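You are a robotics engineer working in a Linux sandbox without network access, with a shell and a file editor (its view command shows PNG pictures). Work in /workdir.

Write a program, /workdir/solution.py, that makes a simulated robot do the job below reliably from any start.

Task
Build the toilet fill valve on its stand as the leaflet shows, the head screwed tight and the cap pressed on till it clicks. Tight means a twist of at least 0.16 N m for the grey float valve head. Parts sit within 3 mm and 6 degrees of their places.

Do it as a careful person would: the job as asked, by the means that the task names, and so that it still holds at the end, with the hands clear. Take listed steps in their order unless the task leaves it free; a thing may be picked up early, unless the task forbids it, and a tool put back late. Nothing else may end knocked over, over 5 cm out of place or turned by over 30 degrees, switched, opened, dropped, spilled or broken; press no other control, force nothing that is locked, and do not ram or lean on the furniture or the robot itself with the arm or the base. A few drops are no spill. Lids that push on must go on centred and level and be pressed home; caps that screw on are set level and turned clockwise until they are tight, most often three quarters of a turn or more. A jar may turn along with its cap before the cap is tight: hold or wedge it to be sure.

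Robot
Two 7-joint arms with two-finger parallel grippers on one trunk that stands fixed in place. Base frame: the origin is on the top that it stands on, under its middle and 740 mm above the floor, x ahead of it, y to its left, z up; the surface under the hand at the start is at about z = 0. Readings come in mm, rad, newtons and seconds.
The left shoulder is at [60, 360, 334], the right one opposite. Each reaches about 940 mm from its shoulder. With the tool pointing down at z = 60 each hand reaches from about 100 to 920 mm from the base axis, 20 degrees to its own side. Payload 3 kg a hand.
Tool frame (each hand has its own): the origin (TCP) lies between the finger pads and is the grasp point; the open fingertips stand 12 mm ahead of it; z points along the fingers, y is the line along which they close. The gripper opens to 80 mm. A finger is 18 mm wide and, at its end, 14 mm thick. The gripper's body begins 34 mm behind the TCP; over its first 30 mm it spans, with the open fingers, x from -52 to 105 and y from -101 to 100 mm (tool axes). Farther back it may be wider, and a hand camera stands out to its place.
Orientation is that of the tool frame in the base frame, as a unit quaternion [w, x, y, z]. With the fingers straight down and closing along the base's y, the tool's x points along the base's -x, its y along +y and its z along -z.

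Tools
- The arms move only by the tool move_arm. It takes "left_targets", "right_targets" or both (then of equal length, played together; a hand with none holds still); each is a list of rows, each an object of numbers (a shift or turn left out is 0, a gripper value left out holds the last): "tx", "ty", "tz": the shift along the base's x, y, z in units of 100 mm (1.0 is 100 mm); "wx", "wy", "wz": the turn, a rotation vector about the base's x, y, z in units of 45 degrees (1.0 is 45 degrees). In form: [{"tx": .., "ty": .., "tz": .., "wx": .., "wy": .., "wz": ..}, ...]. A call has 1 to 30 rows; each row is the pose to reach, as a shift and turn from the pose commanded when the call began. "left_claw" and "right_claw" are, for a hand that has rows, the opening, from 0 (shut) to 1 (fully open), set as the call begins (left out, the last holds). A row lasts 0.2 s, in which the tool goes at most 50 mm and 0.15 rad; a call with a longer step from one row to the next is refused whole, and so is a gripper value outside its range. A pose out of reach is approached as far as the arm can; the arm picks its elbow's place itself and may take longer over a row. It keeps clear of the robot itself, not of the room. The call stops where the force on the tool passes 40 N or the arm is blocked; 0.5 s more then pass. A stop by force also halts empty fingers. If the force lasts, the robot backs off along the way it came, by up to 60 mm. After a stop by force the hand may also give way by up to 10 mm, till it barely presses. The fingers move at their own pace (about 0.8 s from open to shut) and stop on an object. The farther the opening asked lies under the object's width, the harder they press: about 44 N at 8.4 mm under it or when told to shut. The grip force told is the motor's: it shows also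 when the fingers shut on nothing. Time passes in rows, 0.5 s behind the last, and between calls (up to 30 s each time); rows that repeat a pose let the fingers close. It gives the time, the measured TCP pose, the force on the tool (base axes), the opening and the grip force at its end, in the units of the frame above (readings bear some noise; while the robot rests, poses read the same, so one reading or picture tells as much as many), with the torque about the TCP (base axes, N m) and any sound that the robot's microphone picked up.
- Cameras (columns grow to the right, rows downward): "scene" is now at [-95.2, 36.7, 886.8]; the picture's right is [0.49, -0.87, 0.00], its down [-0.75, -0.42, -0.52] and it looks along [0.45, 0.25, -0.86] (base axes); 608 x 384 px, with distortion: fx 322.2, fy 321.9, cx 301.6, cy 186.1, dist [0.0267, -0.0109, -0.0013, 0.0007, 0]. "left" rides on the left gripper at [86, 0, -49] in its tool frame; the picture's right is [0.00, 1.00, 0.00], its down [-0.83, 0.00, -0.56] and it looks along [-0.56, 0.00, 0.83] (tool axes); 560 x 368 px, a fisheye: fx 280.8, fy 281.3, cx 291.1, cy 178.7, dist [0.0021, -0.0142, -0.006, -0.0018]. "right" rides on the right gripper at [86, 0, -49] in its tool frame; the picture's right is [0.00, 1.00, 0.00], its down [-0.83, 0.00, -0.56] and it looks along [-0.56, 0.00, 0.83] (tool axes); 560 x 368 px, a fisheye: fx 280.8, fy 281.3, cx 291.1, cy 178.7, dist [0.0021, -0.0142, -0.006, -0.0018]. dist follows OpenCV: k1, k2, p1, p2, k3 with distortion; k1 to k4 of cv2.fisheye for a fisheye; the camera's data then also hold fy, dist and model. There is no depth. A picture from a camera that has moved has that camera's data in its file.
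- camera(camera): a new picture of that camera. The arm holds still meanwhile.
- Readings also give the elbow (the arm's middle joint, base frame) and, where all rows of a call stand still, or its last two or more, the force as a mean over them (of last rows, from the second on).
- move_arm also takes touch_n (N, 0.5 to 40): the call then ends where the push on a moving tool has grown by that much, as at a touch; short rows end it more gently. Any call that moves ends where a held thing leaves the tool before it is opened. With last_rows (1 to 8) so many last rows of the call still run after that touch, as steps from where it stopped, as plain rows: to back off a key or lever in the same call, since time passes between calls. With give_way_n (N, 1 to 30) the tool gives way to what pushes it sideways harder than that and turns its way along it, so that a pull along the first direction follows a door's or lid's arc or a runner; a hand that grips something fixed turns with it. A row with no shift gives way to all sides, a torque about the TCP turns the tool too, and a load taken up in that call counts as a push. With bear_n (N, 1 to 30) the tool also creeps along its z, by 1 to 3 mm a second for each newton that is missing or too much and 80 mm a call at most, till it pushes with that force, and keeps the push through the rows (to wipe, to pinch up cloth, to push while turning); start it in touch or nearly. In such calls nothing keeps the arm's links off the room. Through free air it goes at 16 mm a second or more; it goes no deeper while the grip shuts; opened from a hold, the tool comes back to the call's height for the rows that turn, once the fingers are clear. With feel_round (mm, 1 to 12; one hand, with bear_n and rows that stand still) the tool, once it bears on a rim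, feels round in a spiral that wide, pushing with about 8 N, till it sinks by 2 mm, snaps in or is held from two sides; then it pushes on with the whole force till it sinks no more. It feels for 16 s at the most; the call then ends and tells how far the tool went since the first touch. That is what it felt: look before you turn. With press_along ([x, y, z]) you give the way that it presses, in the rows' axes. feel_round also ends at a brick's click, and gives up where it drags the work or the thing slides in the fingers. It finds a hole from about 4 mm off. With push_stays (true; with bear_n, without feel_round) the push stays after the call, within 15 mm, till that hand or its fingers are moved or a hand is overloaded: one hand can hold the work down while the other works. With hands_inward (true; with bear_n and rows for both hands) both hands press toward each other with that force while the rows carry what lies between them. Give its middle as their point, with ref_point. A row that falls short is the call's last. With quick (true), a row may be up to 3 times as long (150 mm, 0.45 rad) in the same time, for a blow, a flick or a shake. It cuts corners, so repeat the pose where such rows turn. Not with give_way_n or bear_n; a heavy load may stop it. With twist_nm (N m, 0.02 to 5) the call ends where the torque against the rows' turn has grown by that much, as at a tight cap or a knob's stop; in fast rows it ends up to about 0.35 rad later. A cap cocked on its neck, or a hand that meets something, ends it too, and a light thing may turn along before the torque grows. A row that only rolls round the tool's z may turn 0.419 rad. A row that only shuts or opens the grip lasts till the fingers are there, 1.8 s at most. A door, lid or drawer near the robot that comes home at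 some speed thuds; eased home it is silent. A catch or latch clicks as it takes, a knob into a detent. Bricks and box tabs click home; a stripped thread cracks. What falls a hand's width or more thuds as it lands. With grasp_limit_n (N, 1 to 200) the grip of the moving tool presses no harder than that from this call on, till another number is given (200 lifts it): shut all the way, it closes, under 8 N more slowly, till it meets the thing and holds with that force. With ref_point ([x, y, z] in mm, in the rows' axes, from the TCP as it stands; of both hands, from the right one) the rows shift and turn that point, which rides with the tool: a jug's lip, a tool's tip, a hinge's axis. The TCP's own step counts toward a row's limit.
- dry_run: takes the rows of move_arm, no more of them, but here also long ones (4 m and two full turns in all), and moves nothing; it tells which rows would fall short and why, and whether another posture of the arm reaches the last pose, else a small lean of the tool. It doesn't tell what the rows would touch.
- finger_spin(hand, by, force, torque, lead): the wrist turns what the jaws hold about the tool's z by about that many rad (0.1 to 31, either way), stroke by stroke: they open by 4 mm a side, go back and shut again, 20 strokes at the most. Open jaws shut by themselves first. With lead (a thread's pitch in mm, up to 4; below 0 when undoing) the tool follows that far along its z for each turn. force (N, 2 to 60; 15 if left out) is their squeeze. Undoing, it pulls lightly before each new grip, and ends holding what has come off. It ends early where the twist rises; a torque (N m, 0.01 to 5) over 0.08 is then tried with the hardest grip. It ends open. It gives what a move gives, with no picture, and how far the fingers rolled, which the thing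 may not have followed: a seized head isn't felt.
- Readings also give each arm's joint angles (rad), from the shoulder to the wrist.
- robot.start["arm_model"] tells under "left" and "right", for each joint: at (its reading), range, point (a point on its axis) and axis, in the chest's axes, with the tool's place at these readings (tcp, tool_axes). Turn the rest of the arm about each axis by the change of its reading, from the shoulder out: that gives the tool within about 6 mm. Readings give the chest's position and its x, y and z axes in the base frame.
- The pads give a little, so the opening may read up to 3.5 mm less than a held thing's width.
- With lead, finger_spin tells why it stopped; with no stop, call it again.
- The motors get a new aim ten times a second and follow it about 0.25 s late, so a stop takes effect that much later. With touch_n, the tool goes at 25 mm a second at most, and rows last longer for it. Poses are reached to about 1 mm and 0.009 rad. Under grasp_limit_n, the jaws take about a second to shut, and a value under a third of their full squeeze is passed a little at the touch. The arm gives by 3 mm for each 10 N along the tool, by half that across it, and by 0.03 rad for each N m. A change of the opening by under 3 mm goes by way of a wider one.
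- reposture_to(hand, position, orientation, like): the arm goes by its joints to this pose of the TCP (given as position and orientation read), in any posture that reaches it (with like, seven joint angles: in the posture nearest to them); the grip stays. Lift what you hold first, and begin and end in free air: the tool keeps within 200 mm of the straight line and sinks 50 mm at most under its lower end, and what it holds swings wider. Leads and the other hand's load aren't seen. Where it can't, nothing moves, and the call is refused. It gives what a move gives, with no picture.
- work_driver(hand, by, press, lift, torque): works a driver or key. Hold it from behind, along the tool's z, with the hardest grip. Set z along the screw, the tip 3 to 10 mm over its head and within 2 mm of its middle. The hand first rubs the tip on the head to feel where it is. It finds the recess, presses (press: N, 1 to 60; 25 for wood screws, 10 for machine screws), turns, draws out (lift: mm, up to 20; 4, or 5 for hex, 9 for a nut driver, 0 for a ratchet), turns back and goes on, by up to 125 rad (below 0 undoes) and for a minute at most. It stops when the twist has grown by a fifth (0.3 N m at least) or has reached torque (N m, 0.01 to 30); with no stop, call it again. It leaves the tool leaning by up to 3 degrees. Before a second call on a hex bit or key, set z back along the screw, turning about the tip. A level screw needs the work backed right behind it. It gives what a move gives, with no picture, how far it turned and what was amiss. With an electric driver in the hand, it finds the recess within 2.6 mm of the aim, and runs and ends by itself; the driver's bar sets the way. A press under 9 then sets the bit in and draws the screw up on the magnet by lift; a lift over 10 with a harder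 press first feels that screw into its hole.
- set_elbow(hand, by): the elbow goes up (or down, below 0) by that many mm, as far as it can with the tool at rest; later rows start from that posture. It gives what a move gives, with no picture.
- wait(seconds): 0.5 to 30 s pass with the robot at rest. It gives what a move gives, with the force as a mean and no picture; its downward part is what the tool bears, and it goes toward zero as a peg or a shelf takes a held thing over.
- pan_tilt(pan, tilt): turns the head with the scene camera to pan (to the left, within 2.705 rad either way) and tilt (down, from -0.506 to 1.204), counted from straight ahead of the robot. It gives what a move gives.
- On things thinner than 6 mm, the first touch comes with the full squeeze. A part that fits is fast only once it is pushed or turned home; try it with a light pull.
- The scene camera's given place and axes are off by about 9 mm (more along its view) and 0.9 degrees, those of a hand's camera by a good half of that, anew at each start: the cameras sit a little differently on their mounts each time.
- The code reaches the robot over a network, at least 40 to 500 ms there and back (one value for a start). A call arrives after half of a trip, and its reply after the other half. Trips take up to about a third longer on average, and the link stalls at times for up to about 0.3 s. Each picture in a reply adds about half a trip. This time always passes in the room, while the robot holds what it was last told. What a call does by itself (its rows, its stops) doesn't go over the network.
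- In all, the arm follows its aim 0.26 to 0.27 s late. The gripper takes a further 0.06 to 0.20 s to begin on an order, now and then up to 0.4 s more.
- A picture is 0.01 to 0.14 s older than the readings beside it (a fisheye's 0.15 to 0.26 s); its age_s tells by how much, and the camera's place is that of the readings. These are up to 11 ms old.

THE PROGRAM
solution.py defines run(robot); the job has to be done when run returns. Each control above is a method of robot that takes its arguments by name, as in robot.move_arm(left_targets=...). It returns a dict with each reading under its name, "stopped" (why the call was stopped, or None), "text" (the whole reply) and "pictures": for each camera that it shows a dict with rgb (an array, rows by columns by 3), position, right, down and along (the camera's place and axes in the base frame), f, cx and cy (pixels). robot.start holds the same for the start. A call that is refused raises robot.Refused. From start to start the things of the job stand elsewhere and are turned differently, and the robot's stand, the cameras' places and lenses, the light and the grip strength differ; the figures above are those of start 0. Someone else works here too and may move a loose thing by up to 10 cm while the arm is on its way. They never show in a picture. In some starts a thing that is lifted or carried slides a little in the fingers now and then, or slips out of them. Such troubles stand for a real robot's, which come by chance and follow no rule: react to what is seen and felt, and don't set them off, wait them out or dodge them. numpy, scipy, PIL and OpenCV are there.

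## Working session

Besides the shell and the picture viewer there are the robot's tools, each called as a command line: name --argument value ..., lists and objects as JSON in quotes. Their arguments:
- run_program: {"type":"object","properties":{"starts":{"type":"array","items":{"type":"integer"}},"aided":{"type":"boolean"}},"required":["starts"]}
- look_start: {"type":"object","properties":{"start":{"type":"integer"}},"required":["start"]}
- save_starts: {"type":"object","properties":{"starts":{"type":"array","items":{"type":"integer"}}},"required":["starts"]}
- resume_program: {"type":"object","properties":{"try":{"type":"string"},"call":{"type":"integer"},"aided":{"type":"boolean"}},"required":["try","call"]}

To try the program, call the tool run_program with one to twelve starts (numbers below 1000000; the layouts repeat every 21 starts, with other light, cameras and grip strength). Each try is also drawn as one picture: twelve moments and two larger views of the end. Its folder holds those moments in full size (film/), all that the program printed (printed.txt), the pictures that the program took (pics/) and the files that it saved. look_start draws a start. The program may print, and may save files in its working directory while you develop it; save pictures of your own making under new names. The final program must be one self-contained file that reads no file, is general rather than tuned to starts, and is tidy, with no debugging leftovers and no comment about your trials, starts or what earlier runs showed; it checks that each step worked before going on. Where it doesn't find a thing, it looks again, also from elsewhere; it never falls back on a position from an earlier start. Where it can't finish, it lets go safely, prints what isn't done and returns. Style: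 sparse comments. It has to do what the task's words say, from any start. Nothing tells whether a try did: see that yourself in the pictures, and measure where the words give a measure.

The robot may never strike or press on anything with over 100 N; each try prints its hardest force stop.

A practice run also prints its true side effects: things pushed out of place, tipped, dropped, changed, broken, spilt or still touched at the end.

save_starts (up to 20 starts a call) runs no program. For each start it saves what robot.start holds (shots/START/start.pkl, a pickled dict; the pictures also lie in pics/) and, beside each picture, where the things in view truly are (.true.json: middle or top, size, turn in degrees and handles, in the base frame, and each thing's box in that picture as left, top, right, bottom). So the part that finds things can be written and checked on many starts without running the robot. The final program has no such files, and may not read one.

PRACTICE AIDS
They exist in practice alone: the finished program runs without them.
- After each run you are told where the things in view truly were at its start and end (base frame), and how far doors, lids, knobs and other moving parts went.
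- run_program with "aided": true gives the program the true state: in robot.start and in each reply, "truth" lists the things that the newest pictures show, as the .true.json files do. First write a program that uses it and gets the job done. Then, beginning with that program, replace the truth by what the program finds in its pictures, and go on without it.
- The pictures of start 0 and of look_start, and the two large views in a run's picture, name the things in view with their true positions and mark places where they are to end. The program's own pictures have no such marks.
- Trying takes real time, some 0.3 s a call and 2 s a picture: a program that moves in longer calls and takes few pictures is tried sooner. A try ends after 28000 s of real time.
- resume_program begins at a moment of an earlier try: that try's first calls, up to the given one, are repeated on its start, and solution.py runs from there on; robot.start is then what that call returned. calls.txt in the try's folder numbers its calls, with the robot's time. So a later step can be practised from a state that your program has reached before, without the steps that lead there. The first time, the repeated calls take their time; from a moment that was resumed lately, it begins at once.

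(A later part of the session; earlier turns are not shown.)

```bash
cd /workdir && cat src/20_vision.py
```

```text
# ---------------------------------------------------------------- seeing

BENCH_TINT = np.array([-0.155, -0.125])  # log(red / green), log(blue / green) against grey
CELL = 2.5
GROUND = np.moveaxis(np.mgrid[-60:700:CELL, -160:840:CELL, 0:1][..., 0], 0, 2)


def finger_boxes(gap):
    """Corners of the blocks that make up the two fingers, in the tool frame."""
    blocks = (((-9, 0, -5), (9, 14, 12)), ((-10, 9, -16), (10, 22, -5)), ((-11, 12, -34), (11, 28, -16)))
    return [(box_corners(*b) + [0, gap / 2, 0]) * [1, side, 1] for b in blocks for side in (1, -1)]


class Lens:
    """A hand camera's geometry for one picture. The mount is its offset from the TCP and its skew."""

    def __init__(self, picture, tcp, mount):
        u, _, v = np.linalg.svd(np.array([picture["right"], picture["down"], picture["along"]]).T)
        self.told, self.tcp = u @ v, tcp
        self.focal = np.array([picture["f"], picture["fy"]])
        self.centre = np.array([picture["cx"], picture["cy"]])
        self.bend = np.append(np.array(picture["dist"])[::-1], 1)
        self.remount(mount)

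    def remount(self, mount):
        self.eye = self.tcp + self.told @ mount[:3]
        self.axes = self.told @ turn(np.radians(mount[3:]))

    def project(self, points):
        q = (points - self.eye) @ self.axes
        r = np.hypot(q[..., 0], q[..., 1]) + 1e-9
        angle = np.minimum(np.arctan2(r, q[..., 2]), 1.4)
        scale = angle * np.polyval(self.bend, angle ** 2) / r
        return q[..., :2] * scale[..., None] * self.focal + self.centre


class View(Lens):
    """A hand camera's picture, with maps that tell how well each pixel fits each colour."""

    def __init__(self, picture, tcp, tool, gap, mount, white=None):
        super().__init__(picture, tcp, mount)
        self.tool = tool
        self.rgb = picture["rgb"].astype(np.float32)
        self.clear = self._unblocked(gap)
        logs = np.log(cv2.GaussianBlur(self.rgb, (0, 0), 0.8) + 6)
        tint = logs[..., ::2] - logs[..., 1:2]
        if white is None:
            green = (self.clear > 0) & (tint.max(2) < 0) & (tint.sum(2) < -0.15)
            white = np.median(tint[green], axis=0) - BENCH_TINT if green.any() else np.zeros(2)
        self.white = white
        self.maps = self._colours(*np.moveaxis(tint - white, 2, 0), logs.mean(2))

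    def _unblocked(self, gap):
        rows, columns = np.indices(self.rgb.shape[:2])
        clear = np.uint8(np.hypot(columns - self.centre[0], rows - self.centre[1]) < 0.98 * self.focal[0])
        body = np.array([(x, y, z) for y in np.linspace(-102, 102, 9) for x, z in ((-19, -33), (19, -33), (19, -90))])
        for corners in finger_boxes(gap) + [body[i:i + 6] for i in range(0, 24, 3)]:
            pixels = self.project(self.tcp + corners @ self.tool.T)
            cv2.fillConvexPoly(clear, cv2.convexHull(np.int32(pixels.round())), 0)
        return np.float32(cv2.erode(clear, np.ones((5, 5)), borderValue=0))

    def _colours(self, a, b, light):
        maps = {"yellow": ramp(-b, 0.15, 0.35) * ramp(a, -0.09, 0.0) * ramp(-b - a, 0.05, 0.2),
                "red": ramp(a + b, 0.15, 0.35) * ramp(a, 0.2, 0.4),
                "teal": ramp(b - a, 0.15, 0.3) * ramp(-a, 0.15, 0.3) * ramp(-a - 2 * b, 0, 0.15),
                "blue": ramp(b, 0.05, 0.17) * ramp(a + 2 * b, 0, 0.15)}
        plain = np.clip(1 - sum(maps.values()), 0, 1)
        maps["bench"] = plain * ramp(-a, 0.03, 0.07) * ramp(-a - b, 0.06, 0.14)
        light = light - np.average(light, weights=maps["bench"] * self.clear + 1e-4)
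        lit = maps["bench"] * ramp(light, -0.95, -0.7)
        weight = np.float32(lit * self.clear + 1e-4)
        light = light - cv2.GaussianBlur(weight * light, (0, 0), 25) / cv2.GaussianBlur(weight, (0, 0), 25)
        neutral = (plain - lit) * ramp(np.abs(a), 0.26, 0.18)
        maps["black"] = neutral * ramp(light, -0.1, -0.4)
        maps["grey"] = neutral * ramp(light, 0.75, 0.5)
        maps["white"] = neutral * ramp(light, 0.1, 0.4)
        return {name: np.float32(m) for name, m in maps.items()}

    @staticmethod
    def read(image, pixels, how=cv2.INTER_LINEAR):
        pixels = np.float32(pixels)
        return cv2.remap(image, pixels[..., 0], pixels[..., 1], how)

    def from_above(self, image, height):
        """The image laid out over the bench, as if all in it were at that height."""
        return self.read(image * self.clear, self.project(GROUND + UP * height))

    def fill(self, part, foot, axes):
        """How much more of the part's colour lies just within its outline than just outside."""
        points, normals, outline = part.edges((self.eye - foot) @ axes)
        outline &= np.hypot(*points.T[:2]) > 12
        step = normals[outline] * np.clip(np.linalg.norm(self.eye - foot) / 100, 1.5, 3)
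        pixels = self.project(foot + (points[outline] + np.array([-step, step])) @ axes.T)
        inner, outer = self.read(self.maps[part.outline], pixels)
        clear = self.read(self.clear, pixels).min(0)
        return max((inner - outer) @ clear / max(clear.sum(), 0.3 * len(clear)), 0)

    def find_edges(self, points, normals, outline, colour, reach):
        """For each model edge point: the picture's edge beside it, its normal and its strength."""
        at = self.project(points)
        along = self.project(points + 0.1 * np.cross(unit(points - self.eye), normals)) - at
        across = unit(along[:, ::-1] * [1, -1])
        across *= np.sign((across * (self.project(points + 0.1 * normals) - at)).sum(1))[:, None]
        steps = np.arange(-reach - 2, reach + 2.01, 0.25)
        lines = at[:, None] + across[:, None] * steps[:, None]
        rgb = self.read(self.rgb, lines, cv2.INTER_CUBIC)
        inside = self.read(self.maps[colour], lines)
        sharp = np.linalg.norm(rgb[:, 10:-6] - rgb[:, 6:-10], axis=2) / (rgb.mean((1, 2))[:, None] + 20)
        fall = np.clip(inside[:, :-16] - inside[:, 16:], 0, 1)
        score = sharp * np.where(outline[:, None], 0.15 + fall, 0.3)
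        if reach > 3:
            score = np.minimum(score, 0.1) + 0.3 * fall * outline[:, None]
        steps = steps[8:-8]
        score = score * np.exp(-0.5 * (steps / reach) ** 2)
        i, k = np.arange(len(at)), np.clip(score.argmax(1), 1, len(steps) - 2)
        for _ in range(4):
            k = np.clip(k + (sharp[i, k + 1] > sharp[i, k]) - 1 * (sharp[i, k - 1] > sharp[i, k]), 1, len(steps) - 2)
        left, peak, right = sharp[i, k - 1], sharp[i, k], sharp[i, k + 1]
        offset = steps[k] + 0.125 * np.clip((left - right) / (left - 2 * peak + right - 1e-9), -1, 1)
        strength = ramp(peak, 0.02, 0.12) * (peak >= np.maximum(left, right))
        return at + across * offset[:, None], across, strength * np.where(outline, 0.4 + 0.6 * fall[i, k], 0.4)


def align(start, spread, views, place, edges, reaches):
    """Fits parameters so that the model's edges fall on those in the views.

    place(x) gives the model's origin and axes; edges(eye) lists its edges by colour.
    Returns the parameters and the share of the edges that the pictures bear out.
    """
    start = np.array(start, float)
    x = start.copy()
    for reach in reaches:
        origin, axes = place(x)
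        matches = []
        for view in views:
            for colour, (points, normals, outline) in edges((view.eye - origin) @ axes):
                keep = view.read(view.clear, view.project(origin + points @ axes.T)[None])[0] > 0.5
                if keep.sum() > 3:
                    found = view.find_edges(origin + points[keep] @ axes.T, normals[keep] @ axes.T,
                                            outline[keep], colour, reach)
                    matches.append((view, points[keep], *found, np.where(outline[keep], 1, 0.4)))
        if not matches:
            return x, 0.0

        def misses(y):
            o, a = place(y)
            return np.concatenate([((v.project(o + p @ a.T) - at) * n).sum(1) for v, p, at, n, *_ in matches])

        strength = np.concatenate([m[4] for m in matches])
        soft = max(reach / 4, 0.5)

        def costs(y):
            m = misses(y) / soft
            return np.append(np.sign(m) * np.sqrt(strength * np.log1p(m * m)), (y - start) / spread)

        x = least_squares(costs, x, x_scale=spread, max_nfev=8, ftol=1e-4).x
    return x, (strength * np.exp(-misses(x) ** 2)).sum() / sum(m[5].sum() for m in matches)


def stand_edges(eye, mounted):
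    """Edges of the stand's two plates and stem that the eye sees past the mounted parts."""
    groups = []
    for colour, (*half, foot, top) in (("blue", BASE_PLATE), ("white", WHITE_PLATE)):
        points, normals = [], []
        for i, side in ((0, 1), (0, -1), (1, 1), (1, -1)):
            out, run = np.eye(3)[i] * side, np.eye(3)[1 - i]
            line = out * half[i] + np.linspace(-0.9, 0.9, 24)[:, None] * run * half[1 - i]
            points.append(line + UP * (foot if eye @ out > half[i] else top))
            n = unit(np.cross(run, points[-1] - eye))
            normals.append(n * np.sign(n @ out)[:, None])
        points = np.vstack(points)
        groups.append((colour, (points, np.vstack(normals), np.isinf(STEM.depth(eye, points)))))
    groups = [(c, (p[seen], n[seen], seen[seen])) for c, (p, n, seen) in groups]
    points, normals, outline = STEM.edges(eye)
    upper = (points[:, 2] > 50) & (outline | (np.hypot(*points.T[:2]) < 6))
    groups.append(("grey", (points[upper], normals[upper], outline[upper])))
    for part in mounted:
        foot = UP * part.seat
        groups = [(c, tuple(v[np.isinf(part.depth(eye - foot, e[0] - foot))] for v in e)) for c, e in groups]
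    if HEAD in mounted:
        points, normals, outline = HEAD.edges(eye - UP * HEAD.seat)
        top = (points[:, 2] > 29) & (mounted[-1] is HEAD or np.hypot(*points.T[:2]) > 14.5)
        groups.append(("grey", (points[top] + UP * HEAD.seat, normals[top], outline[top])))
    return [g for g in groups if len(g[1][0])]


def calibrate(views, mount, stand, mounted):
    """Fits the camera's mount and the stand's (x, y, yaw) together. Returns them and the fit."""
    def place(x):
        for view in views:
            view.remount(x[:6])
        return np.append(x[6:8], 0), frame(x[8], 0)

    x, fit = align(np.r_[mount, stand], np.array([5, 5, 5, 0.6, 0.6, 0.6, 10, 10, 5]), views, place,
                   lambda eye: stand_edges(eye, mounted), (16, 12, 8, 5, 3, 2, 2))
    place(x)
    return x[:6], x[6:], fit


def window_mean(image, window):
    return cv2.filter2D(image, -1, np.float32(window / window.sum()), borderType=cv2.BORDER_CONSTANT)


def find_stand(view):
    """The stand's rough (x, y, yaw), or None."""
    blue, white, bench = (view.from_above(view.maps[c], 5) for c in ("blue", "white", "bench"))
    offsets = np.moveaxis(np.mgrid[-95:96:CELL, -95:96:CELL], 0, 2)
    best = (0.35, None)
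    for yaw in range(-90, 90, 6):
        u, v = np.moveaxis(np.abs(offsets @ frame(yaw, 0)[:2, :2]), 2, 0)
        beyond = np.maximum(u - BASE_PLATE[0], v - BASE_PLATE[1])
        score = (window_mean(blue, (beyond < -2) & (v > WHITE_PLATE[1] + 2))
                 * window_mean(white, (u < WHITE_PLATE[0]) & (v < WHITE_PLATE[1]) & (np.hypot(u, v) > 24))
                 * window_mean(bench, (beyond > 3) & (beyond < 12))).clip(0) ** 0.5
        if score.max() > best[0]:
            best = score.max(), np.append(GROUND.reshape(-1, 3)[score.argmax(), :2], yaw)
    return best[1]


def likely_spots(view, part, taken, plate):
    """Places where a patch of the part's colour and size lies on the bench, each with a score."""
    maps = view.maps
    colour = maps["grey"] * (1 - 0.6 * maps["black"]) if part is HEAD else maps[part.colour]
    height = 0.6 * part.height * (part is not DIAPHRAGM)
    colour, bench = view.from_above(colour, height), np.maximum(view.from_above(maps["bench"], height), plate)
    distance = np.hypot(*np.mgrid[-50:51:CELL, -50:51:CELL]) - part.radius
    around = (distance > 6) & (distance < 16)
    score = ((window_mean(colour, distance < 0) - window_mean(colour, around))
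             * ramp(window_mean(bench, around), 0.15, 0.55))
    score[view.from_above(taken, height) > 0.5] = 0
    spots = []
    while score.max() > 0.2 and len(spots) < 3:
        spots.append((GROUND.reshape(-1, 3)[score.argmax(), :2], score.max()))
        score[np.linalg.norm(GROUND[..., :2] - spots[-1][0], axis=2) < 30] = 0
    return spots


def silhouette(view, shapes):
    """Marks the pixels that these (shape, foot, axes) cover."""
    mask = np.zeros(view.clear.shape, np.float32)
    around = np.array([heading(a) for a in range(0, 360, 20)])
    for shape, foot, axes in shapes:
        rings = shape.profile[:, None, :1] * around + shape.profile[:, None, 1:] * UP
        for pair in zip(rings, rings[1:]):
            pixels = view.project(foot + np.vstack(pair) @ axes.T)
            cv2.fillConvexPoly(mask, cv2.convexHull(np.int32(pixels.round())), 1)
    return mask


def fit_part(part, views, start, spread, place, slack, screens=()):
    """Fits a part that is within about slack mm of the start. Screens are (shape, foot) that may hide it.

    Returns the parameters and a score.
    """
    foot, axes = place(start)

    def edges(eye):
        points, normals, outline = part.edges(eye)
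        seen = np.ones(len(points), bool)
        for shape, origin in screens:
            shift = foot - origin
            seen &= (shape.depth(shift + axes @ eye, shift + points @ axes.T)
                     > np.linalg.norm(points - eye, axis=1) - 1)
        return [(part.outline, (points[seen], normals[seen], outline[seen]))] if seen.any() else []

    pixels = slack * views[0].focal[0] / np.linalg.norm(views[0].eye - foot)
    return align(start, np.array(spread), views, place, edges, np.maximum(pixels * np.array([1, 0.6, 0.3, 0.1]), 2))
```

```bash
cd /workdir && cat src/30_hand.py src/40_bench.py
```

```text
# ---------------------------------------------------------------- moving

def line(start, end, step=35.0, swing=7.0):
    """Evenly spaced poses after start, up to end."""
    change = np.subtract(end, start)
    count = int(np.ceil(max(np.linalg.norm(change[:3]) / step, np.linalg.norm(change[3:]) / swing, 1)))
    return [start + change * (i + 1) / count for i in range(count)]


def backed(pose, distance):
    """The pose drawn back along the fingers."""
    return pose - np.r_[tool_axes(*pose[3:])[:, 2] * distance, 0, 0]


def raised(pose, height):
    return np.r_[pose[:2], max(pose[2], height), pose[3:]]


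class Hand:
    """An arm with its gripper and camera."""

    def __init__(self, robot, side):
        self.robot, self.side = robot, side
        self.base = np.array(robot.start["arm_model"][side]["point"][0]) * FLAT
        self.sense = np.sign(self.base[1])
        self.heard = ""
        self.hold = None
        self.way_out = []
        self.note(robot.start)
        picture = robot.start["pictures"][side]
        told = np.array([picture["right"], picture["down"], picture["along"]])
        self.mount = np.r_[told @ (picture["position"] - self.tcp), 0, 0, 0]
        self.white = None
        self.calibrated = False

    def note(self, reply):
        self.tcp, self.torque, self.gap, quaternion = (
            np.array(reply[f"{self.side}_{name}"], float)
            for name in ("position", "wrist_torque", "finger_gap", "orientation"))
        self.axes = Rotation.from_quat(np.roll(quaternion, -1)).as_matrix()
        yaw = self.wrist_yaw(self.tcp, bearing(self.axes[:, 1]) - 90)
        self.pose = np.r_[self.tcp, yaw, np.degrees(np.arctan2(self.axes[:, 2] @ heading(yaw), -self.axes[2, 2]))]
        self.stopped = reply["stopped"]
        self.heard += " ".join(row for row in reply["text"].splitlines() if row.startswith("heard"))

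    def facing(self, point):
        return bearing(point[:2] - self.base[:2])

    def wrist_yaw(self, point, yaw):
        """The same yaw, counted as the wrist joint's range needs it at that point."""
        middle = self.facing(point) - 45 * self.sense
        return middle + wrap(yaw - middle)

    def arc(self, end):
        """Poses from here to the end, round the arm's base."""
        ends = [np.r_[np.linalg.norm(p[:2] - self.base[:2]), self.facing(p), p[2:]] for p in (self.pose, end)]
        change = ends[1] - ends[0]
        length = np.linalg.norm([change[0], np.radians(change[1]) * max(ends[0][0], ends[1][0]), change[2]])
        count = int(np.ceil(max(length / 35, np.linalg.norm(change[3:]) / 7, 1)))
        steps = (ends[0] + change * (i + 1) / count for i in range(count))
        return [np.r_[(self.base + heading(s[1]) * s[0])[:2], s[2:]] for s in steps]

    def rows(self, poses):
        rows, last = [], np.zeros(3)
        for pose in poses:
            spin = Rotation.from_matrix(tool_axes(*pose[3:]) @ self.axes.T).as_rotvec()
            if np.linalg.norm(spin - last) > np.pi:
                spin *= 1 - 2 * np.pi / np.linalg.norm(spin)
            last = spin
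            row = np.r_[(pose[:3] - self.tcp) / 100, spin / (np.pi / 4)]
            rows.append(dict(zip(("tx", "ty", "tz", "wx", "wy", "wz"), row.round(5).tolist())))
        return rows

    def might_reach(self, pose):
        """A quick test that the wrist is neither folded against the shoulder nor turned too far."""
        behind = backed(pose, 200)
        return (np.linalg.norm(behind[:2] - self.base[:2]) > 235
                and abs(pose[3] - self.facing(pose) + 45 * self.sense) <= 150)

    def reaches(self, poses):
        some = [poses[i] for i in np.unique(np.linspace(0, len(poses) - 1, 30).round().astype(int))]
        return "fall short" not in self.robot.dry_run(**{self.side + "_targets": self.rows(some)})["text"]

    def command(self, rows, gap=None, **options):
        """Plays the rows, and tells whether they ran without a stop."""
        if gap is not None:
            options[self.side + "_claw"] = float(np.clip(gap / 80, 0, 1))
        self.note(self.robot.move_arm(**{self.side + "_targets": rows}, **options))
        if self.hold and ("left the tool" in (self.stopped or "") or self.gap < self.hold.width - 8):
            raise Slipped(f"the {self.hold.part.name} slipped out of the fingers")
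        return not self.stopped

    def follow(self, poses, gap=None, **options):
        for i in range(0, len(poses), 24):
            stretch = poses[i:i + 24]
            if not self.command(self.rows(stretch), gap, **options) or np.linalg.norm(self.tcp - stretch[-1][:3]) > 15:
                raise Trouble(f"the {self.side} arm stopped on its way ({self.stopped or 'out of reach'})")

    def go(self, pose, gap=None, within=4.0):
        """Goes straight to the pose, and corrects till it is that near."""
        for _ in range(4):
            self.follow(line(self.pose, pose), gap)
            if np.linalg.norm(self.tcp - pose[:3]) < within:
                return

    def travel(self, pose, gap=None):
        self.follow(self.arc(np.array(pose, float)), gap)

    def lower(self, depth, step, force):
        """Goes down by that much, or till it touches with that force. Tells whether it touched."""
        steps = np.linspace(0, depth, int(np.clip(depth / step, 1, 30)) + 1)[1:]
        return not self.command([{"tz": float(-s / 100)} for s in steps], touch_n=force)

    def spin(self, angle, **options):
        """Turns clockwise on the spot, and tells whether it got all the way."""
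        steps = np.linspace(0, angle, int(np.ceil(angle / 10)) + 1)[1:]
        return self.command([{"wz": float(-s / 45)} for s in steps], **options)

    def stay(self, rows, gap=None, **options):
        self.command([{"tz": 0.0}] * rows, gap, **options)

    def bear(self, force, rows, **options):
        """Creeps down until it pushes with that force."""
        self.stay(rows, bear_n=force, press_along=[0, 0, -1], **options)

    def grip(self):
        self.stay(1, gap=0, grasp_limit_n=200)
        self.stay(2)

    def release(self):
        self.hold = None
        self.stay(4, gap=self.gap + 14)

    def withdraw(self, height):
        """Goes up to that height, by the way it came down."""
        poses = [pose for pose in self.way_out if pose[2] > self.pose[2] + 1] or [self.pose]
        self.follow(line(self.pose, poses[0]) + poses[1:] + line(poses[-1], raised(poses[-1], height)))
        self.way_out = []

    def twist(self):
        """The torque against a clockwise turn, as a mean of several readings."""
        readings = []
        for _ in range(4):
            self.stay(1)
            readings.append(self.torque[2])
        return np.mean(readings)

    def raise_elbow(self):
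        self.note(self.robot.set_elbow(hand=self.side, by=300))

    def look(self):
        picture = self.robot.camera(camera=self.side)["pictures"][self.side]
        view = View(picture, self.tcp, self.axes, self.gap, self.mount, self.white)
        self.white = view.white
        return view


# ---------------------------------------------------------------- what stands where

HAND_BLOCKS = (((-19, -102, -100), (19, 102, -34)), ((-53, -15, -80), (-19, 15, -45)),
               ((74, -15, -80), (95, 15, -47)), ((95, -15, -80), (110, 15, -60)),
               ((19, -15, -100), (80, 15, -66)), ((-30, -95, -160), (30, 95, -110)))


def fill_box(corners, spacing):
    spans = zip(corners.min(0), corners.max(0))
    return np.array(np.meshgrid(*(np.linspace(a, b, int((b - a) / spacing) + 2) for a, b in spans))).reshape(3, -1).T


BODY_POINTS = np.vstack([fill_box(np.array(block), 13) for block in HAND_BLOCKS]
                        + [48 * heading(a) - UP * h for a in range(0, 360, 15) for h in range(100, 290, 13)])
BALL = unit(fill_box(np.array([[-1, -1, -1], [1, 1, 1]]), 0.4))


def hand_points(gap):
    """Points that fill the hand, in the tool frame."""
    return np.vstack([BODY_POINTS] + [fill_box(corners, 6) for corners in finger_boxes(gap)])


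class Place:
    """Where a loose part rests."""

    def __init__(self, part, x, y, yaw, tilt, floor):
        self.spot, self.tilt, self.floor = np.array([x, y]), tilt, floor
        self.yaw = yaw if tilt % 180 else 0
        self.foot, self.axes = part.lying(x, y, yaw, tilt)
        self.foot[2] += floor
        self.fit = self.fill = 0.0

    @property
    def score(self):
        return self.fit * self.fill


class Bench:
    """The stand with the parts on it, the loose parts, and the room between them."""

    def __init__(self, bases):
        self.stand = None  # x, y, yaw
        self.mounted = []
        self.loose = {}
        self.disturbed = set()  # parts that may no longer stand upright
        self.seen_free = np.any([np.linalg.norm(GROUND - base, axis=2) < 150 for base in bases], axis=0)
        self.inside = None

    @property
    def stem(self):
        return np.append(self.stand[:2], 0)

    @property
    def top(self):
        return max([STEM.height] + [part.seat + part.height for part in self.mounted])

    def stack(self):
        return [(STEM, self.stem)] + [(part, self.stem + UP * part.seat) for part in self.mounted]

    def beyond_plate(self, points, plate):
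        local = np.abs((points[..., :2] - self.stand[:2]) @ frame(self.stand[2], 0)[:2, :2])
        return (local - plate[:2]).max(-1)

    def refit(self, part, views, spot, yaw, tilt, slack):
        """The part's place as the views show it, within about slack mm of the spot."""
        floor = WHITE_PLATE[3] * (self.beyond_plate(spot, WHITE_PLATE) < 0)

        def place(x):
            found = Place(part, *x, tilt, floor)
            return found.foot, found.axes

        x, fit = fit_part(part, views, [*spot, yaw], [slack, slack, 20], place, slack, self.stack())
        found = Place(part, *x, tilt, floor)
        found.fit, found.fill = fit, np.mean([view.fill(part, *place(x)) for view in views])
        return found

    def resting(self, part, views, spot):
        """Fits the part near the spot in each way that it may lie there, and returns the best."""
        ways = [(yaw, tilt) for tilt in (part.rests if part in self.disturbed else (0,))
                for yaw in (range(0, 360, 30) if tilt % 180 else (0,))]
        return max((self.refit(part, views, spot, *way, 7) for way in ways), key=lambda place: place.score)

    def survey(self, view, parts):
        """Notes the free bench and the loose parts that the view shows. Returns the parts found."""
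        shapes = [(shape, foot, np.eye(3)) for shape, foot in self.stack()]
        plate = self.beyond_plate(GROUND, BASE_PLATE)
        found = []
        for part in sorted(parts, key=lambda p: p is HEAD):
            spots = likely_spots(view, part, silhouette(view, shapes), (plate < 0) & (part in self.disturbed))
            places = [(self.resting(part, [view], spot), score) for spot, score in spots]
            places = [(place, place.score * score) for place, score in places if place.score * score > 0.08]
            if places:
                place = self.loose[part] = max(places, key=lambda p: p[1])[0]
                shapes.append((part, place.foot, place.axes))
                found.append(part)
        known = cv2.dilate(silhouette(view, shapes), np.ones((9, 9)))
        self.seen_free |= view.from_above(np.maximum(view.maps["bench"], known), 0) > 0.35
        self.seen_free |= plate < 12
        blocked = cv2.morphologyEx(np.uint8(~self.seen_free), cv2.MORPH_OPEN, np.ones((7, 7)))
        blocked = cv2.morphologyEx(blocked, cv2.MORPH_CLOSE, np.ones((15, 15)))
        self.inside = CELL * (cv2.distanceTransform(blocked, cv2.DIST_L2, 5)
                              - cv2.distanceTransform(1 - blocked, cv2.DIST_L2, 5))
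        return found

    def clearance(self, points, skip=None):
        """The least distance from the points to anything but the bench top and the skipped part.

        What is not seen to be bench counts as a steep hill, which covers the leaning leaflets.
        """
        cells = np.int32(((points[:, :2] - GROUND[0, 0, :2]) / CELL).round()).clip(0, np.array(GROUND.shape[:2]) - 1)
        hill = np.minimum(2.2 * (self.inside[tuple(cells.T)] + 3), 280)
        gaps = [(points[:, 2] - hill) / 2.4, np.maximum(self.beyond_plate(points, BASE_PLATE), points[:, 2] - 5)]
        posts = [(self.stem, r, z) for r, z in STEM.profile[[1, 3, 6]] + [[0, 0], [0, 0], [1.4, 0]]]
        posts += [(self.stem, part.radius, part.seat + part.height) for part in self.mounted]
        for part, place in self.loose.items():
            if part is not skip:
                upright = place.tilt % 180 == 0
                reach = np.hypot(part.radius, part.height / 2)
                posts.append((place.spot, part.radius if upright else reach, part.height if upright else 2 * reach))
        for centre, radius, top in posts:
            gaps.append(np.maximum(np.linalg.norm(points[:, :2] - centre[:2], axis=1) - radius, points[:, 2] - top))
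        return np.min(gaps)

    def free_spots(self, base):
        """Clear places on the bench within easy reach of the arm at that base, the roomiest first."""
        spots = [base + heading(angle) * reach for angle in range(-70, 51, 10) for reach in (285, 320)]
        around = np.array([heading(angle) * 25 + UP * 10 for angle in range(0, 360, 45)])
        room = [min(self.clearance(spot + around), np.linalg.norm(spot - self.stem) - 80) for spot in spots]
        return [spots[i] for i in np.argsort(room)[::-1] if room[i] > 10]

    def room(self, hand, poses, points, skip=None):
        """The least clearance of the hand's points and of its wrist along the poses."""
        least = np.inf
        for pose in poses[::-1]:
            axes = tool_axes(*pose[3:])
            inward = (hand.base - pose[:3]) * FLAT
            wrist = pose[:3] - 210 * axes[:, 2] + 88 * unit(inward - axes[:, 2] * (inward @ axes[:, 2]))
            least = min(least, self.clearance(np.vstack([pose[:3] + points @ axes.T, wrist + 60 * BALL]), skip))
            if least < 0:
                break
        return least
```

```bash
cd /workdir && sed -n 1,330p src/50_job.py
```

```text
# ---------------------------------------------------------------- the job

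LOOKOUTS = ((370, 350, 320, 0, -25), (340, 130, 330, -30, -25), (330, 560, 330, 40, -25), (330, 330, 280, -5, -42))
RESTS = {"left": (345, 640, 380, 45, 0), "right": (380, -250, 380, 0, 0)}
PITCHES = (-58, -53, -47, -40, -32, -24, -16, -8, 0, 12, 24, 33)
PITCH_RANGE = (-55, 33)  # within which the hand's body clears the bench
PECKS = [np.zeros(3)] + [heading(angle) * r for r in (1.1, 2.2) for angle in (0, 180, 60, 240, 120, 300)]
TIGHT = 0.3  # N m, a good margin over what is asked


def tip_drop(pitch):
    """How far the fingertips reach below the TCP."""
    return 12 * np.cos(np.radians(pitch)) + 9 * abs(np.sin(np.radians(pitch)))


def lowest_height(pitch):
    """The least height of the TCP at which the hand clears what is under it."""
    return max(tip_drop(pitch), -(BODY_POINTS @ tool_axes(0, pitch)[2]).min()) + 2


class Hold:
    """How a part sits in the fingers: the TCP in the part's axes, and the pitch that puts it upright.

    A part that lies over and is only to be moved is held roughly, and set down as it lay.
    """

    def __init__(self, part, place, pose, tilt):
        self.part, self.rough = part, tilt is None
        if self.rough:
            self.values = np.array([0, pose[2] - place.floor, pose[4]])
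            self.skew, self.tilt = place.yaw - pose[3], place.tilt
            self.width = part.height if abs(heading(self.skew)[1]) > 0.7 else 2 * part.radius
        else:
            ahead, _, above = (pose[:3] - place.foot) @ frame(pose[3], tilt)
            self.values = np.array([ahead, above, pose[4] + tilt])
            self.skew, self.tilt = 0, self.values[2] - np.clip(self.values[2], *PITCH_RANGE)
            self.width = 2 * part.radius if tilt else part.width
        self.bias = None  # of the camera's idea of the values

    def pose(self, foot, yaw, tilt=0):
        ahead, above, lean = self.values
        return np.r_[foot + frame(yaw, tilt) @ [ahead, 0, above], yaw, lean - tilt]

    def place(self, hand, values=None):
        ahead, above, lean = self.values if values is None else values
        axes = hand.axes @ tool_axes(0, lean).T
        return hand.tcp - axes @ [ahead, 0, above], axes

    def setting_down(self, spot, yaw):
        """The hand's pose that sets the part down there, and how the part will then rest."""
        if self.rough:
            return self.pose(spot, yaw), Place(self.part, *spot[:2], yaw + self.skew, self.tilt, 0)
        pose = self.pose(self.part.lying(*spot[:2], yaw, self.tilt)[0], yaw, self.tilt)
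        return raised(pose, lowest_height(pose[4])), Place(self.part, *spot[:2], yaw, 90 * round(self.tilt / 90), 0)

    def measure(self, hand):
        """The values as the camera sees them, and the share of the part's edges that bear them out."""
        view, best = hand.look(), (self.values, 0.0)
        for shift in ((0, 0, 0), (0, 5, 0), (0, 10, 0), (5, 3, 0), (-5, 3, 0), (0, 0, 15), (0, 0, -15)):
            x = self.values + shift
            for _ in range(2):
                x, fit = fit_part(self.part, [view], x, [3, 3, 6], lambda x: self.place(hand, x), 3)
            if fit > best[1] + 0.03:
                best = x, fit
            if fit > 0.45:
                break
        log('in hand', best[0] - self.values, best[1], view.fill(self.part, *self.place(hand, best[0])), hand.gap, true_hold(hand, self))  #DBG
        return best

    def review(self, hand):
        """Makes up for a slide in the fingers, if the camera shows one."""
        if self.rough or self.tilt:
            return
        values, fit = self.measure(hand)
        if fit > 0.33 and self.bias is None:
            self.bias = values - self.values
        elif fit > 0.33 and np.any(np.abs(values - self.bias - self.values) > [1, 2.2, 2.5]):
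            log('SLID', values - self.bias - self.values)  #DBG
            self.values = values - self.bias


def grasps(hand, part, place):
    """Ways to take the part as (pose, tilt of the part against the hand's yaw); no tilt means a rough hold."""
    middle = place.foot + place.axes[:, 2] * part.waist
    if place.tilt % 180:
        turns = [(place.yaw, place.tilt), (place.yaw + 180, -place.tilt)]
    else:
        turns = [(yaw, tilt) for yaw in hand.facing(middle) + np.arange(0, 360, 15) for tilt in {place.tilt, -place.tilt}]
    outline = np.array([(side * r, 0, z - part.waist) for r, z in part.profile for side in (1, -1)])
    for pitch in PITCHES:
        lowest = place.floor + lowest_height(pitch)
        for yaw, tilt in turns:
            yaw = hand.wrist_yaw(middle, yaw)
            if not tilt:
                yield raised(np.r_[place.foot + UP * (part.tips + tip_drop(pitch)), yaw, pitch], lowest), 0
                continue
            depth = -(outline @ tool_axes(0, pitch + tilt)[:, 2]).min()
            pose = backed(np.r_[middle, yaw, pitch], max(depth - 27, 0))
            pose, lean = raised(pose, lowest), pitch + tilt
            if lowest < middle[2] + 7:
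                turns_up = abs(lean - np.clip(lean, *PITCH_RANGE)) <= max(25, abs(tilt) - 80)
                yield pose, tilt if turns_up else None
            if tilt % 180 and part is not DIAPHRAGM:
                top = place.floor + 2 * part.radius - 6
                yield np.r_[place.spot, max(top, lowest), hand.wrist_yaw(middle, yaw + 90), pitch], None


class Job:
    def __init__(self, robot):
        self.left, self.right = Hand(robot, "left"), Hand(robot, "right")
        self.bench = Bench([self.left.base, self.right.base])
        self.troubles = (Trouble, robot.Refused)
        self.tight = False

    @property
    def safe_height(self):
        return self.bench.top + 60

    def park(self, hand):
        rest = np.array(RESTS[hand.side], float)
        hand.go(raised(hand.pose, 300))
        hand.travel(rest, gap=80)

    # ---- looking

    def find_stand(self):
        hand = self.left
        for lookout in LOOKOUTS:
            hand.travel(lookout, gap=80)
            view = hand.look()
            self.bench.stand = find_stand(view)
            if self.bench.stand is not None and self.calibrate(hand, [view]):
                return
        raise Trouble("the stand was not found")

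    def calibrate(self, hand, views):
        """Looks at the stand from all round to learn how the hand's camera sits."""
        bench = self.bench
        hand.travel([*bench.stand[:2], 320, hand.facing(bench.stem) + 60 * hand.sense, 0])
        for swing, pitch, height in ((98, 0, 75), (18, -25, 125), (-72, 0, 75), (8, 0, 35)):
            yaw = hand.facing(bench.stem) + swing * hand.sense
            hand.travel([*bench.stand[:2], bench.top + height, yaw, pitch])
            views.append(hand.look())
        hand.withdraw(self.safe_height)
        mount, stand, fit = calibrate(views, hand.mount, bench.stand, bench.mounted)
        log('calibrate', hand.side, mount - hand.mount, stand, fit)  #DBG
        if fit > 0.4:
            hand.mount, hand.calibrated = mount, True
            if hand is self.left:
                bench.stand = stand
        return hand.calibrated

    def locate(self, part, first):
        """Looks over the bench, from one lookout after the other, till the part is found."""
        hand, bench = self.left, self.bench
        waiting = [p for p in PARTS if p not in bench.mounted]
        for i in range(len(LOOKOUTS)):
            hand.travel(LOOKOUTS[(first + i) % len(LOOKOUTS)], gap=80)
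            hand.raise_elbow()
            found = bench.survey(hand.look(), waiting)
            log('survey', *[(p.name, bench.loose[p].spot.round(1).tolist(), bench.loose[p].tilt, round(float(bench.loose[p].score), 2)) for p in found])  #DBG
            if part in found:
                return bench.loose[part]
        raise Trouble(f"the {part.name} was not found")

    def inspect(self, part):
        """How far the part on the stand is from its seat: sideways, in height and in tilt. None if it is not there."""
        hand, bench = self.left, self.bench
        seat = bench.stem + UP * part.seat
        height = max(bench.top, part.seat + part.height + 6) + 30
        hand.go(raised(hand.pose, height), gap=80)
        views = []
        for swing in sorted((45, -45), key=lambda s: abs(hand.facing(seat) + s - hand.pose[3])):
            hand.travel(np.r_[seat[:2], height, hand.facing(seat) + swing, 0])
            views.append(hand.look())
        hand.go(raised(hand.pose, height + 30))

        def place(x):
            return seat + x[:3], turn(np.radians([x[3], x[4], 0]))

        fits = [fit_part(part, views, [0, 0, lift, 0, 0], [2, 2, 5, 8, 8], place, 5, bench.stack()) for lift in (0, 6)]
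        x, fit = max(fits, key=lambda f: f[1])
        fill = np.mean([view.fill(part, *place(x)) for view in views])
        log('inspect', part.name, x, fit, fill, truth_of(part))  #DBG
        return np.array([np.hypot(*x[:2]), abs(x[2]), np.hypot(*x[3:])]) if fit > 0.3 and fill > 0.2 else None

    # ---- taking and putting down

    def way_in(self, hand, pose):
        """The poses from the safe height down to this one, the last stretch along the fingers."""
        reach = np.linalg.norm(pose[:2] - hand.base[:2])
        corner = backed(pose, np.clip(290 - reach, 50, 130) if pose[4] else 50)
        gate = raised(corner, self.safe_height)
        return [gate] + line(gate, corner, 25) + line(corner, backed(pose, 45), 25) + line(backed(pose, 45), pose, 16)

    def approach(self, hand, ways, part):
        """Goes to just before the first of these (pose, width) that has room and is within reach.

        Returns its index, or None.
        """
        bench, hopeless = self.bench, set()
        for play, margin in ((16, 7), (10, 2.5)):
            for i, (pose, width) in enumerate(ways):
                if i in hopeless or not hand.might_reach(pose):
                    continue
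                points, descent = hand_points(width + play), self.way_in(hand, pose)
                if bench.room(hand, descent, points, part) < margin:
                    continue
                route = hand.arc(descent[0])
                beyond = pose + np.r_[7 * unit((self.left.base - pose[:3]) * FLAT), 0, 0]
                if bench.room(hand, route, points) > 5 and hand.reaches(route + descent + [beyond]):
                    log('plan', hand.side, pose, width, play, len(hopeless))  #DBG
                    hand.follow(route, gap=None if hand.hold else width + play)
                    hand.way_out = descent[::-1]
                    hand.follow(descent[1:-3])
                    return i
                hopeless.add(i)
        return None

    def pick(self, hand, part, trusting):
        """Takes the part and lifts it. Tells whether the hand had a way to get at it.

        If trusting, it goes by the survey where the look from close by is unclear.
        """
        bench, place = self.bench, self.bench.loose[part]
        easy_yaw, easy_pitch = self.left.facing(place.spot), 0
        if hand is self.right:
            easy_yaw, easy_pitch = easy_yaw + 180, 24

        def effort(way):
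            hold = Hold(part, place, *way)
            return (abs(way[0][4] - easy_pitch) / 8 + abs(wrap(way[0][3] - easy_yaw)) / 60
                    + (100 if hold.rough else abs(hold.tilt) / 4))

        ways = sorted(grasps(hand, part, place), key=effort)
        chosen = self.approach(hand, [(way[0], Hold(part, place, *way).width) for way in ways], part)
        if chosen is None:
            return False
        view, near = hand.look(), place
        for slack in (6, 3):
            near = bench.refit(part, [view], near.spot, near.yaw, near.tilt, slack)
        log('near', near.spot, near.yaw, near.fit, near.fill, truth_of(part))  #DBG
        if near.fit < 0.33 or near.fill < 0.12 or np.linalg.norm(near.spot - place.spot) > 7:
            if not trusting:
                raise Trouble(f"the {part.name} is no longer where it was seen")
            near = place
        pose, tilt = ways[chosen]
        pose = pose + np.r_[near.spot - place.spot, 0, wrap(near.yaw - place.yaw), 0]
        hand.go(backed(pose, 25), within=1.5)
        hand.follow(line(hand.pose, pose, 5), touch_n=4)
        if np.linalg.norm(hand.tcp - pose[:3]) > 0.8:
            hand.follow([pose], touch_n=4)
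        hand.grip()
        log('grip', hand.gap, hand.force, hand.tcp - pose[:3], tilt)  #DBG
        hold = Hold(part, near, hand.pose, tilt)
        if abs(hand.gap - hold.width) > (8 if hold.rough else 4):
            bench.disturbed.add(part)
            raise Trouble(f"the {part.name} was not gripped as planned")
        hand.hold = hold
        del bench.loose[part]
        hold.review(hand)
        hand.follow([hand.pose + [0, 0, 6, 0, 0]])
        hand.withdraw(self.safe_height)
        return True

    def within_grasp(self, part, place):
        """Whether the left hand would have room to take the part from there, and not just roughly."""
        points = hand_points(2 * part.radius + 16)
        return any(tilt is not None and self.left.might_reach(pose) and self.bench.room(self.left, [pose], points) > 10
                   for pose, tilt in grasps(self.left, part, place))

    def put_down(self, hand):
        """Sets the held part on a free spot, as nearly upright as the hand can."""
        hold, poses = hand.hold, []
        hold.review(hand)
        for spot in self.bench.free_spots(self.left.base)[:6]:
            for swing in sorted(range(-180, 180, 45), key=abs):
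                pose, place = hold.setting_down(spot, hand.wrist_yaw(spot, hand.facing(spot) + swing))
                if place.tilt == 0 or self.within_grasp(hold.part, place):
                    poses.append(pose)
        chosen = self.approach(hand, [(pose, hold.width) for pose in poses], None)
        if chosen is None:
            raise Trouble(f"there is no room to put the {hold.part.name} down")
        hand.go(poses[chosen] + [0, 0, 12, 0, 0], within=1)
        hand.lower(12, 2, 4)
        log('put down', hand.tcp - poses[chosen][:3], hand.stopped)  #DBG
        hand.release()
        hand.withdraw(self.safe_height)

    def take(self, part, trusting):
        """Tells whether the left hand has the part upright. If not, it was set where that hand can take it better."""
        upright = self.bench.loose[part].tilt == 0
        if self.pick(self.left, part, trusting):
            if not upright:
                self.put_down(self.left)
            return upright
        self.park(self.left)
        if not self.right.calibrated:
            self.calibrate(self.right, [])
        if not self.pick(self.right, part, trusting):
            raise Trouble(f"the {part.name} is out of reach")
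        self.put_down(self.right)
        self.park(self.right)
        return False

    def recover(self, trouble):
        """Empties both hands and brings them clear."""
        print(f"Trouble: {trouble}.")
        log('recover', self.left.tcp, self.right.tcp)  #DBG
        for hand in (self.right, self.left):
            if hand.hold:
                self.bench.disturbed.add(hand.hold.part)
            if hand.hold and not isinstance(trouble, Slipped):
                with suppress(Slipped):
                    try:
                        hand.withdraw(self.safe_height)
                        self.put_down(hand)
                    except self.troubles:
                        hand.lower(hand.tcp[2] - 15, 5, 5)
            hand.release()
            hand.withdraw(self.safe_height)
        if self.right.tcp[1] > RESTS["right"][1] + 50:
            self.park(self.right)

    # ---- fitting

    def carry(self, hold):
        """Brings the part over the stem."""
```

```bash
cd /workdir && sed -n 331,900p src/50_job.py; cat dev/dbg.py dev/x_run.py dev/mk.py
```

```text
        hand, bench, part = self.left, self.bench, hold.part
        points = hand_points(part.width)
        for swing in (15, 45, -15, -45, 75, -75, 100, -105, -135, -165):
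            yaw = hand.facing(bench.stem) + swing
            gate = raised(hold.pose(bench.stem + UP * (bench.top + 45), yaw), self.safe_height)
            low = raised(hold.pose(bench.stem + UP * part.seat, yaw), STEM.height - 28)
            route = hand.arc(gate)
            if (bench.room(hand, route, points) > 5 and bench.room(hand, [low], BODY_POINTS) > 2
                    and hand.reaches(route + line(gate, low))):
                hand.follow(route)
                hold.review(hand)
                hand.go(hold.pose(bench.stem + UP * (bench.top + 12), yaw), within=1.5)
                return
        raise Trouble(f"the {part.name} cannot be brought over the stem")

    def enter(self, hold):
        """Lowers the part past the rim that guides it, trying round about if it catches."""
        hand, part, stem = self.left, hold.part, self.bench.stem
        yaw, slides = hand.pose[3], part in (RING, FLOAT)

        def caught():
            return hold.place(hand)[0][2] > part.rim - 3.5

        for shift in PECKS if slides else PECKS[:3]:
            hand.go(hold.pose(stem + shift + UP * (part.rim + 4), yaw), within=0.5)
            touched = hand.lower(16, 1.5, 14 if slides else 6)
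            log('touched', hold.place(hand)[0] - stem, hand.force, touched)  #DBG
            if touched and caught() and not slides:
                hand.bear(10, 5, feel_round=4)
                log('felt', hold.place(hand)[0] - stem, hand.force, hand.stopped[:70])  #DBG
            if not caught():
                return
        raise Trouble(f"the {part.name} does not go on")

    def set_on(self, hold):
        """Puts the held part on the valve and lets go of it."""
        hand = self.left
        self.carry(hold)
        self.enter(hold)
        if hold.part in (RING, FLOAT):
            hand.lower(hand.tcp[2] - STEM.height + 28, 5, 14)
        elif hold.part is CAP:
            hand.bear(20, 10)
        log('set on', hold.place(hand)[0] - self.bench.stem, hand.force, hand.stopped and hand.stopped[:70])  #DBG
        hand.release()

    def screw_head(self):
        """Turns the head clockwise, stroke by stroke, till it is tight."""
        hand = self.left
        start = np.r_[self.bench.stem + UP * (HEAD.seat + 28), hand.facing(self.bench.stem) + 80, 0]
        if abs(hand.pose[4]) > 10:
            hand.withdraw(self.safe_height)
        for _ in range(12):
            hand.go(raised(start, hand.tcp[2]), gap=HEAD.width + 14)
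            hand.go(start, within=0.6)
            hand.grip()
            if abs(hand.gap - HEAD.width) > 4:
                raise Trouble("the valve head is not on the stem")
            while not self.tight and hand.pose[3] > start[3] - 150:
                if not hand.spin(hand.pose[3] - start[3] + 160, bear_n=3, twist_nm=0.1):
                    self.tighten()
                log('stroke', hand.pose, hand.force, hand.torque, hand.gap, hand.stopped and hand.stopped[:70])  #DBG
            hand.release()
            if self.tight:
                return
        raise Trouble("the valve head does not come tight")

    def tighten(self):
        hand = self.left
        for _ in range(8):
            twist = hand.twist()
            log('twist', hand.pose, hand.force, twist)  #DBG
            if twist > TIGHT:
                self.tight = True
                return
            hand.spin(np.clip((TIGHT - twist) * 30, 3, 7))

    def press_cap(self):
        """Presses on the cap's top with the shut fingers."""
        hand, stem = self.left, self.bench.stem
        above = np.r_[stem + UP * (CAP.seat + CAP.height + 30), hand.facing(stem), 0]
        hand.withdraw(self.safe_height + 20)
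        hand.travel(raised(above, hand.tcp[2]), gap=6)
        hand.go(above, within=1)
        hand.lower(21, 2, 5)
        hand.bear(28, 10)
        hand.go(above)

    def fit(self, part):
        """Fits the part, going by what the camera shows on the valve after each attempt."""
        bench, started, last = self.bench, False, None
        for attempt in range(10):
            try:
                if not started:
                    place = self.locate(part, attempt // 3)
                    unmoved, last = last is not None and np.linalg.norm(place.spot - last.spot) < 4, place
                    if not self.take(part, trusting=unmoved):
                        continue
                    self.set_on(self.left.hold)
                if part is HEAD and not self.tight:
                    self.screw_head()
                elif part is CAP and "snap" not in self.left.heard:
                    self.press_cap()
            except self.troubles as trouble:
                self.recover(trouble)
            if part in bench.loose:
                continue
            off = self.inspect(part)
            started = off is not None and all(off < [4, 9, 10])
            fast = {HEAD: self.tight, CAP: "snap" in self.left.heard}.get(part, True)
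            if started and fast and all(off < [3, 3, 6]):
                bench.mounted.append(part)
                return
            bench.disturbed.add(part)
        raise Trouble(f"the {part.name} could not be fitted")

    def build(self):
        try:
            self.park(self.right)
            self.find_stand()
            for part in PARTS:
                self.fit(part)
        except self.troubles as trouble:
            print(f"Giving up: {trouble}.")
        with suppress(*self.troubles):
            self.park(self.left)
        missing = [part.name for part in PARTS if part not in self.bench.mounted]
        print("Not fitted: " + ", ".join(missing) + "." if missing else "The fill valve is built.")


def run(robot):
    Job(robot).build()
import pickle, time
np.set_printoptions(suppress=True, precision=2, linewidth=200)
_state = {'n': 0, 't': 0, 'truth': None}
def log(*a):
    print(f"[{_state['t']:.0f}s p{_state['n']}]", *[round(float(x), 2) if isinstance(x, (float, np.floating)) else (' / '.join(l for l in x.split('\n') if not l.startswith(('left_', 'right_', 'time', 'chest', 'head'))) if isinstance(x, str) else x) for x in a])
_note = Hand.note
def _note2(self, reply):
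    _state['t'] = reply['time']; self.text = reply['text']; self.force = np.array(reply[self.side + '_wrist_force']); _note(self, reply)
    for l in reply['text'].split('\n'):
        if 'heard' in l: log('SOUND', l)
Hand.note = _note2
def _look(self):
    r = self.robot.camera(camera=self.side); picture = r['pictures'][self.side]
    _state['n'] += 1; _state['truth'] = r.get('truth')
    view = View(picture, self.tcp, self.axes, self.gap, self.mount, self.white); self.white = view.white
    pickle.dump({'pic': picture, 'p': self.tcp, 'R': self.axes, 'gap': self.gap, 'mount': self.mount, 'white': self.white, 'truth': r.get('truth')}, open(f"p{_state['n']}.pkl", 'wb'))
    return view
Hand.look = _look

def truth_of(part):
    t = _state['truth'] or []
    if isinstance(t, dict): t = t.get('things', [])
    return [(x['centre'], x['tilt']) for x in t if part.name in x['name'] and (part is not FLOAT or 'black' in x['name'])]
_elbow = Hand.raise_elbow
def _elbow2(self):
    _elbow(self); pass
Hand.raise_elbow = _elbow2

def true_hold(hand, hold):
    t = truth_of(hold.part)
    if not t: return ''
    foot, axes = hold.place(hand)
    return np.round(np.array(t[0][0]) - (foot + axes[:, 2] * hold.part.height / 2), 1), t[0][1]
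import sys, io, contextlib, traceback
def run(robot):
    with open('log.txt', 'w', buffering=1) as f, contextlib.redirect_stdout(f):
        try: Job(robot).build()
        except Exception: print('CRASH', traceback.format_exc())
    print(' '.join(l.strip()[:70] for l in open('log.txt') if not l.startswith('[') or 'SLID' in l)[:600])
import sys,glob
src=''.join(open(f).read() for f in sorted(glob.glob('/workdir/src/*.py')))
for f in sys.argv[1:]: src+='\n'+open(f).read()
open('/workdir/solution.py','w').write(src)
```

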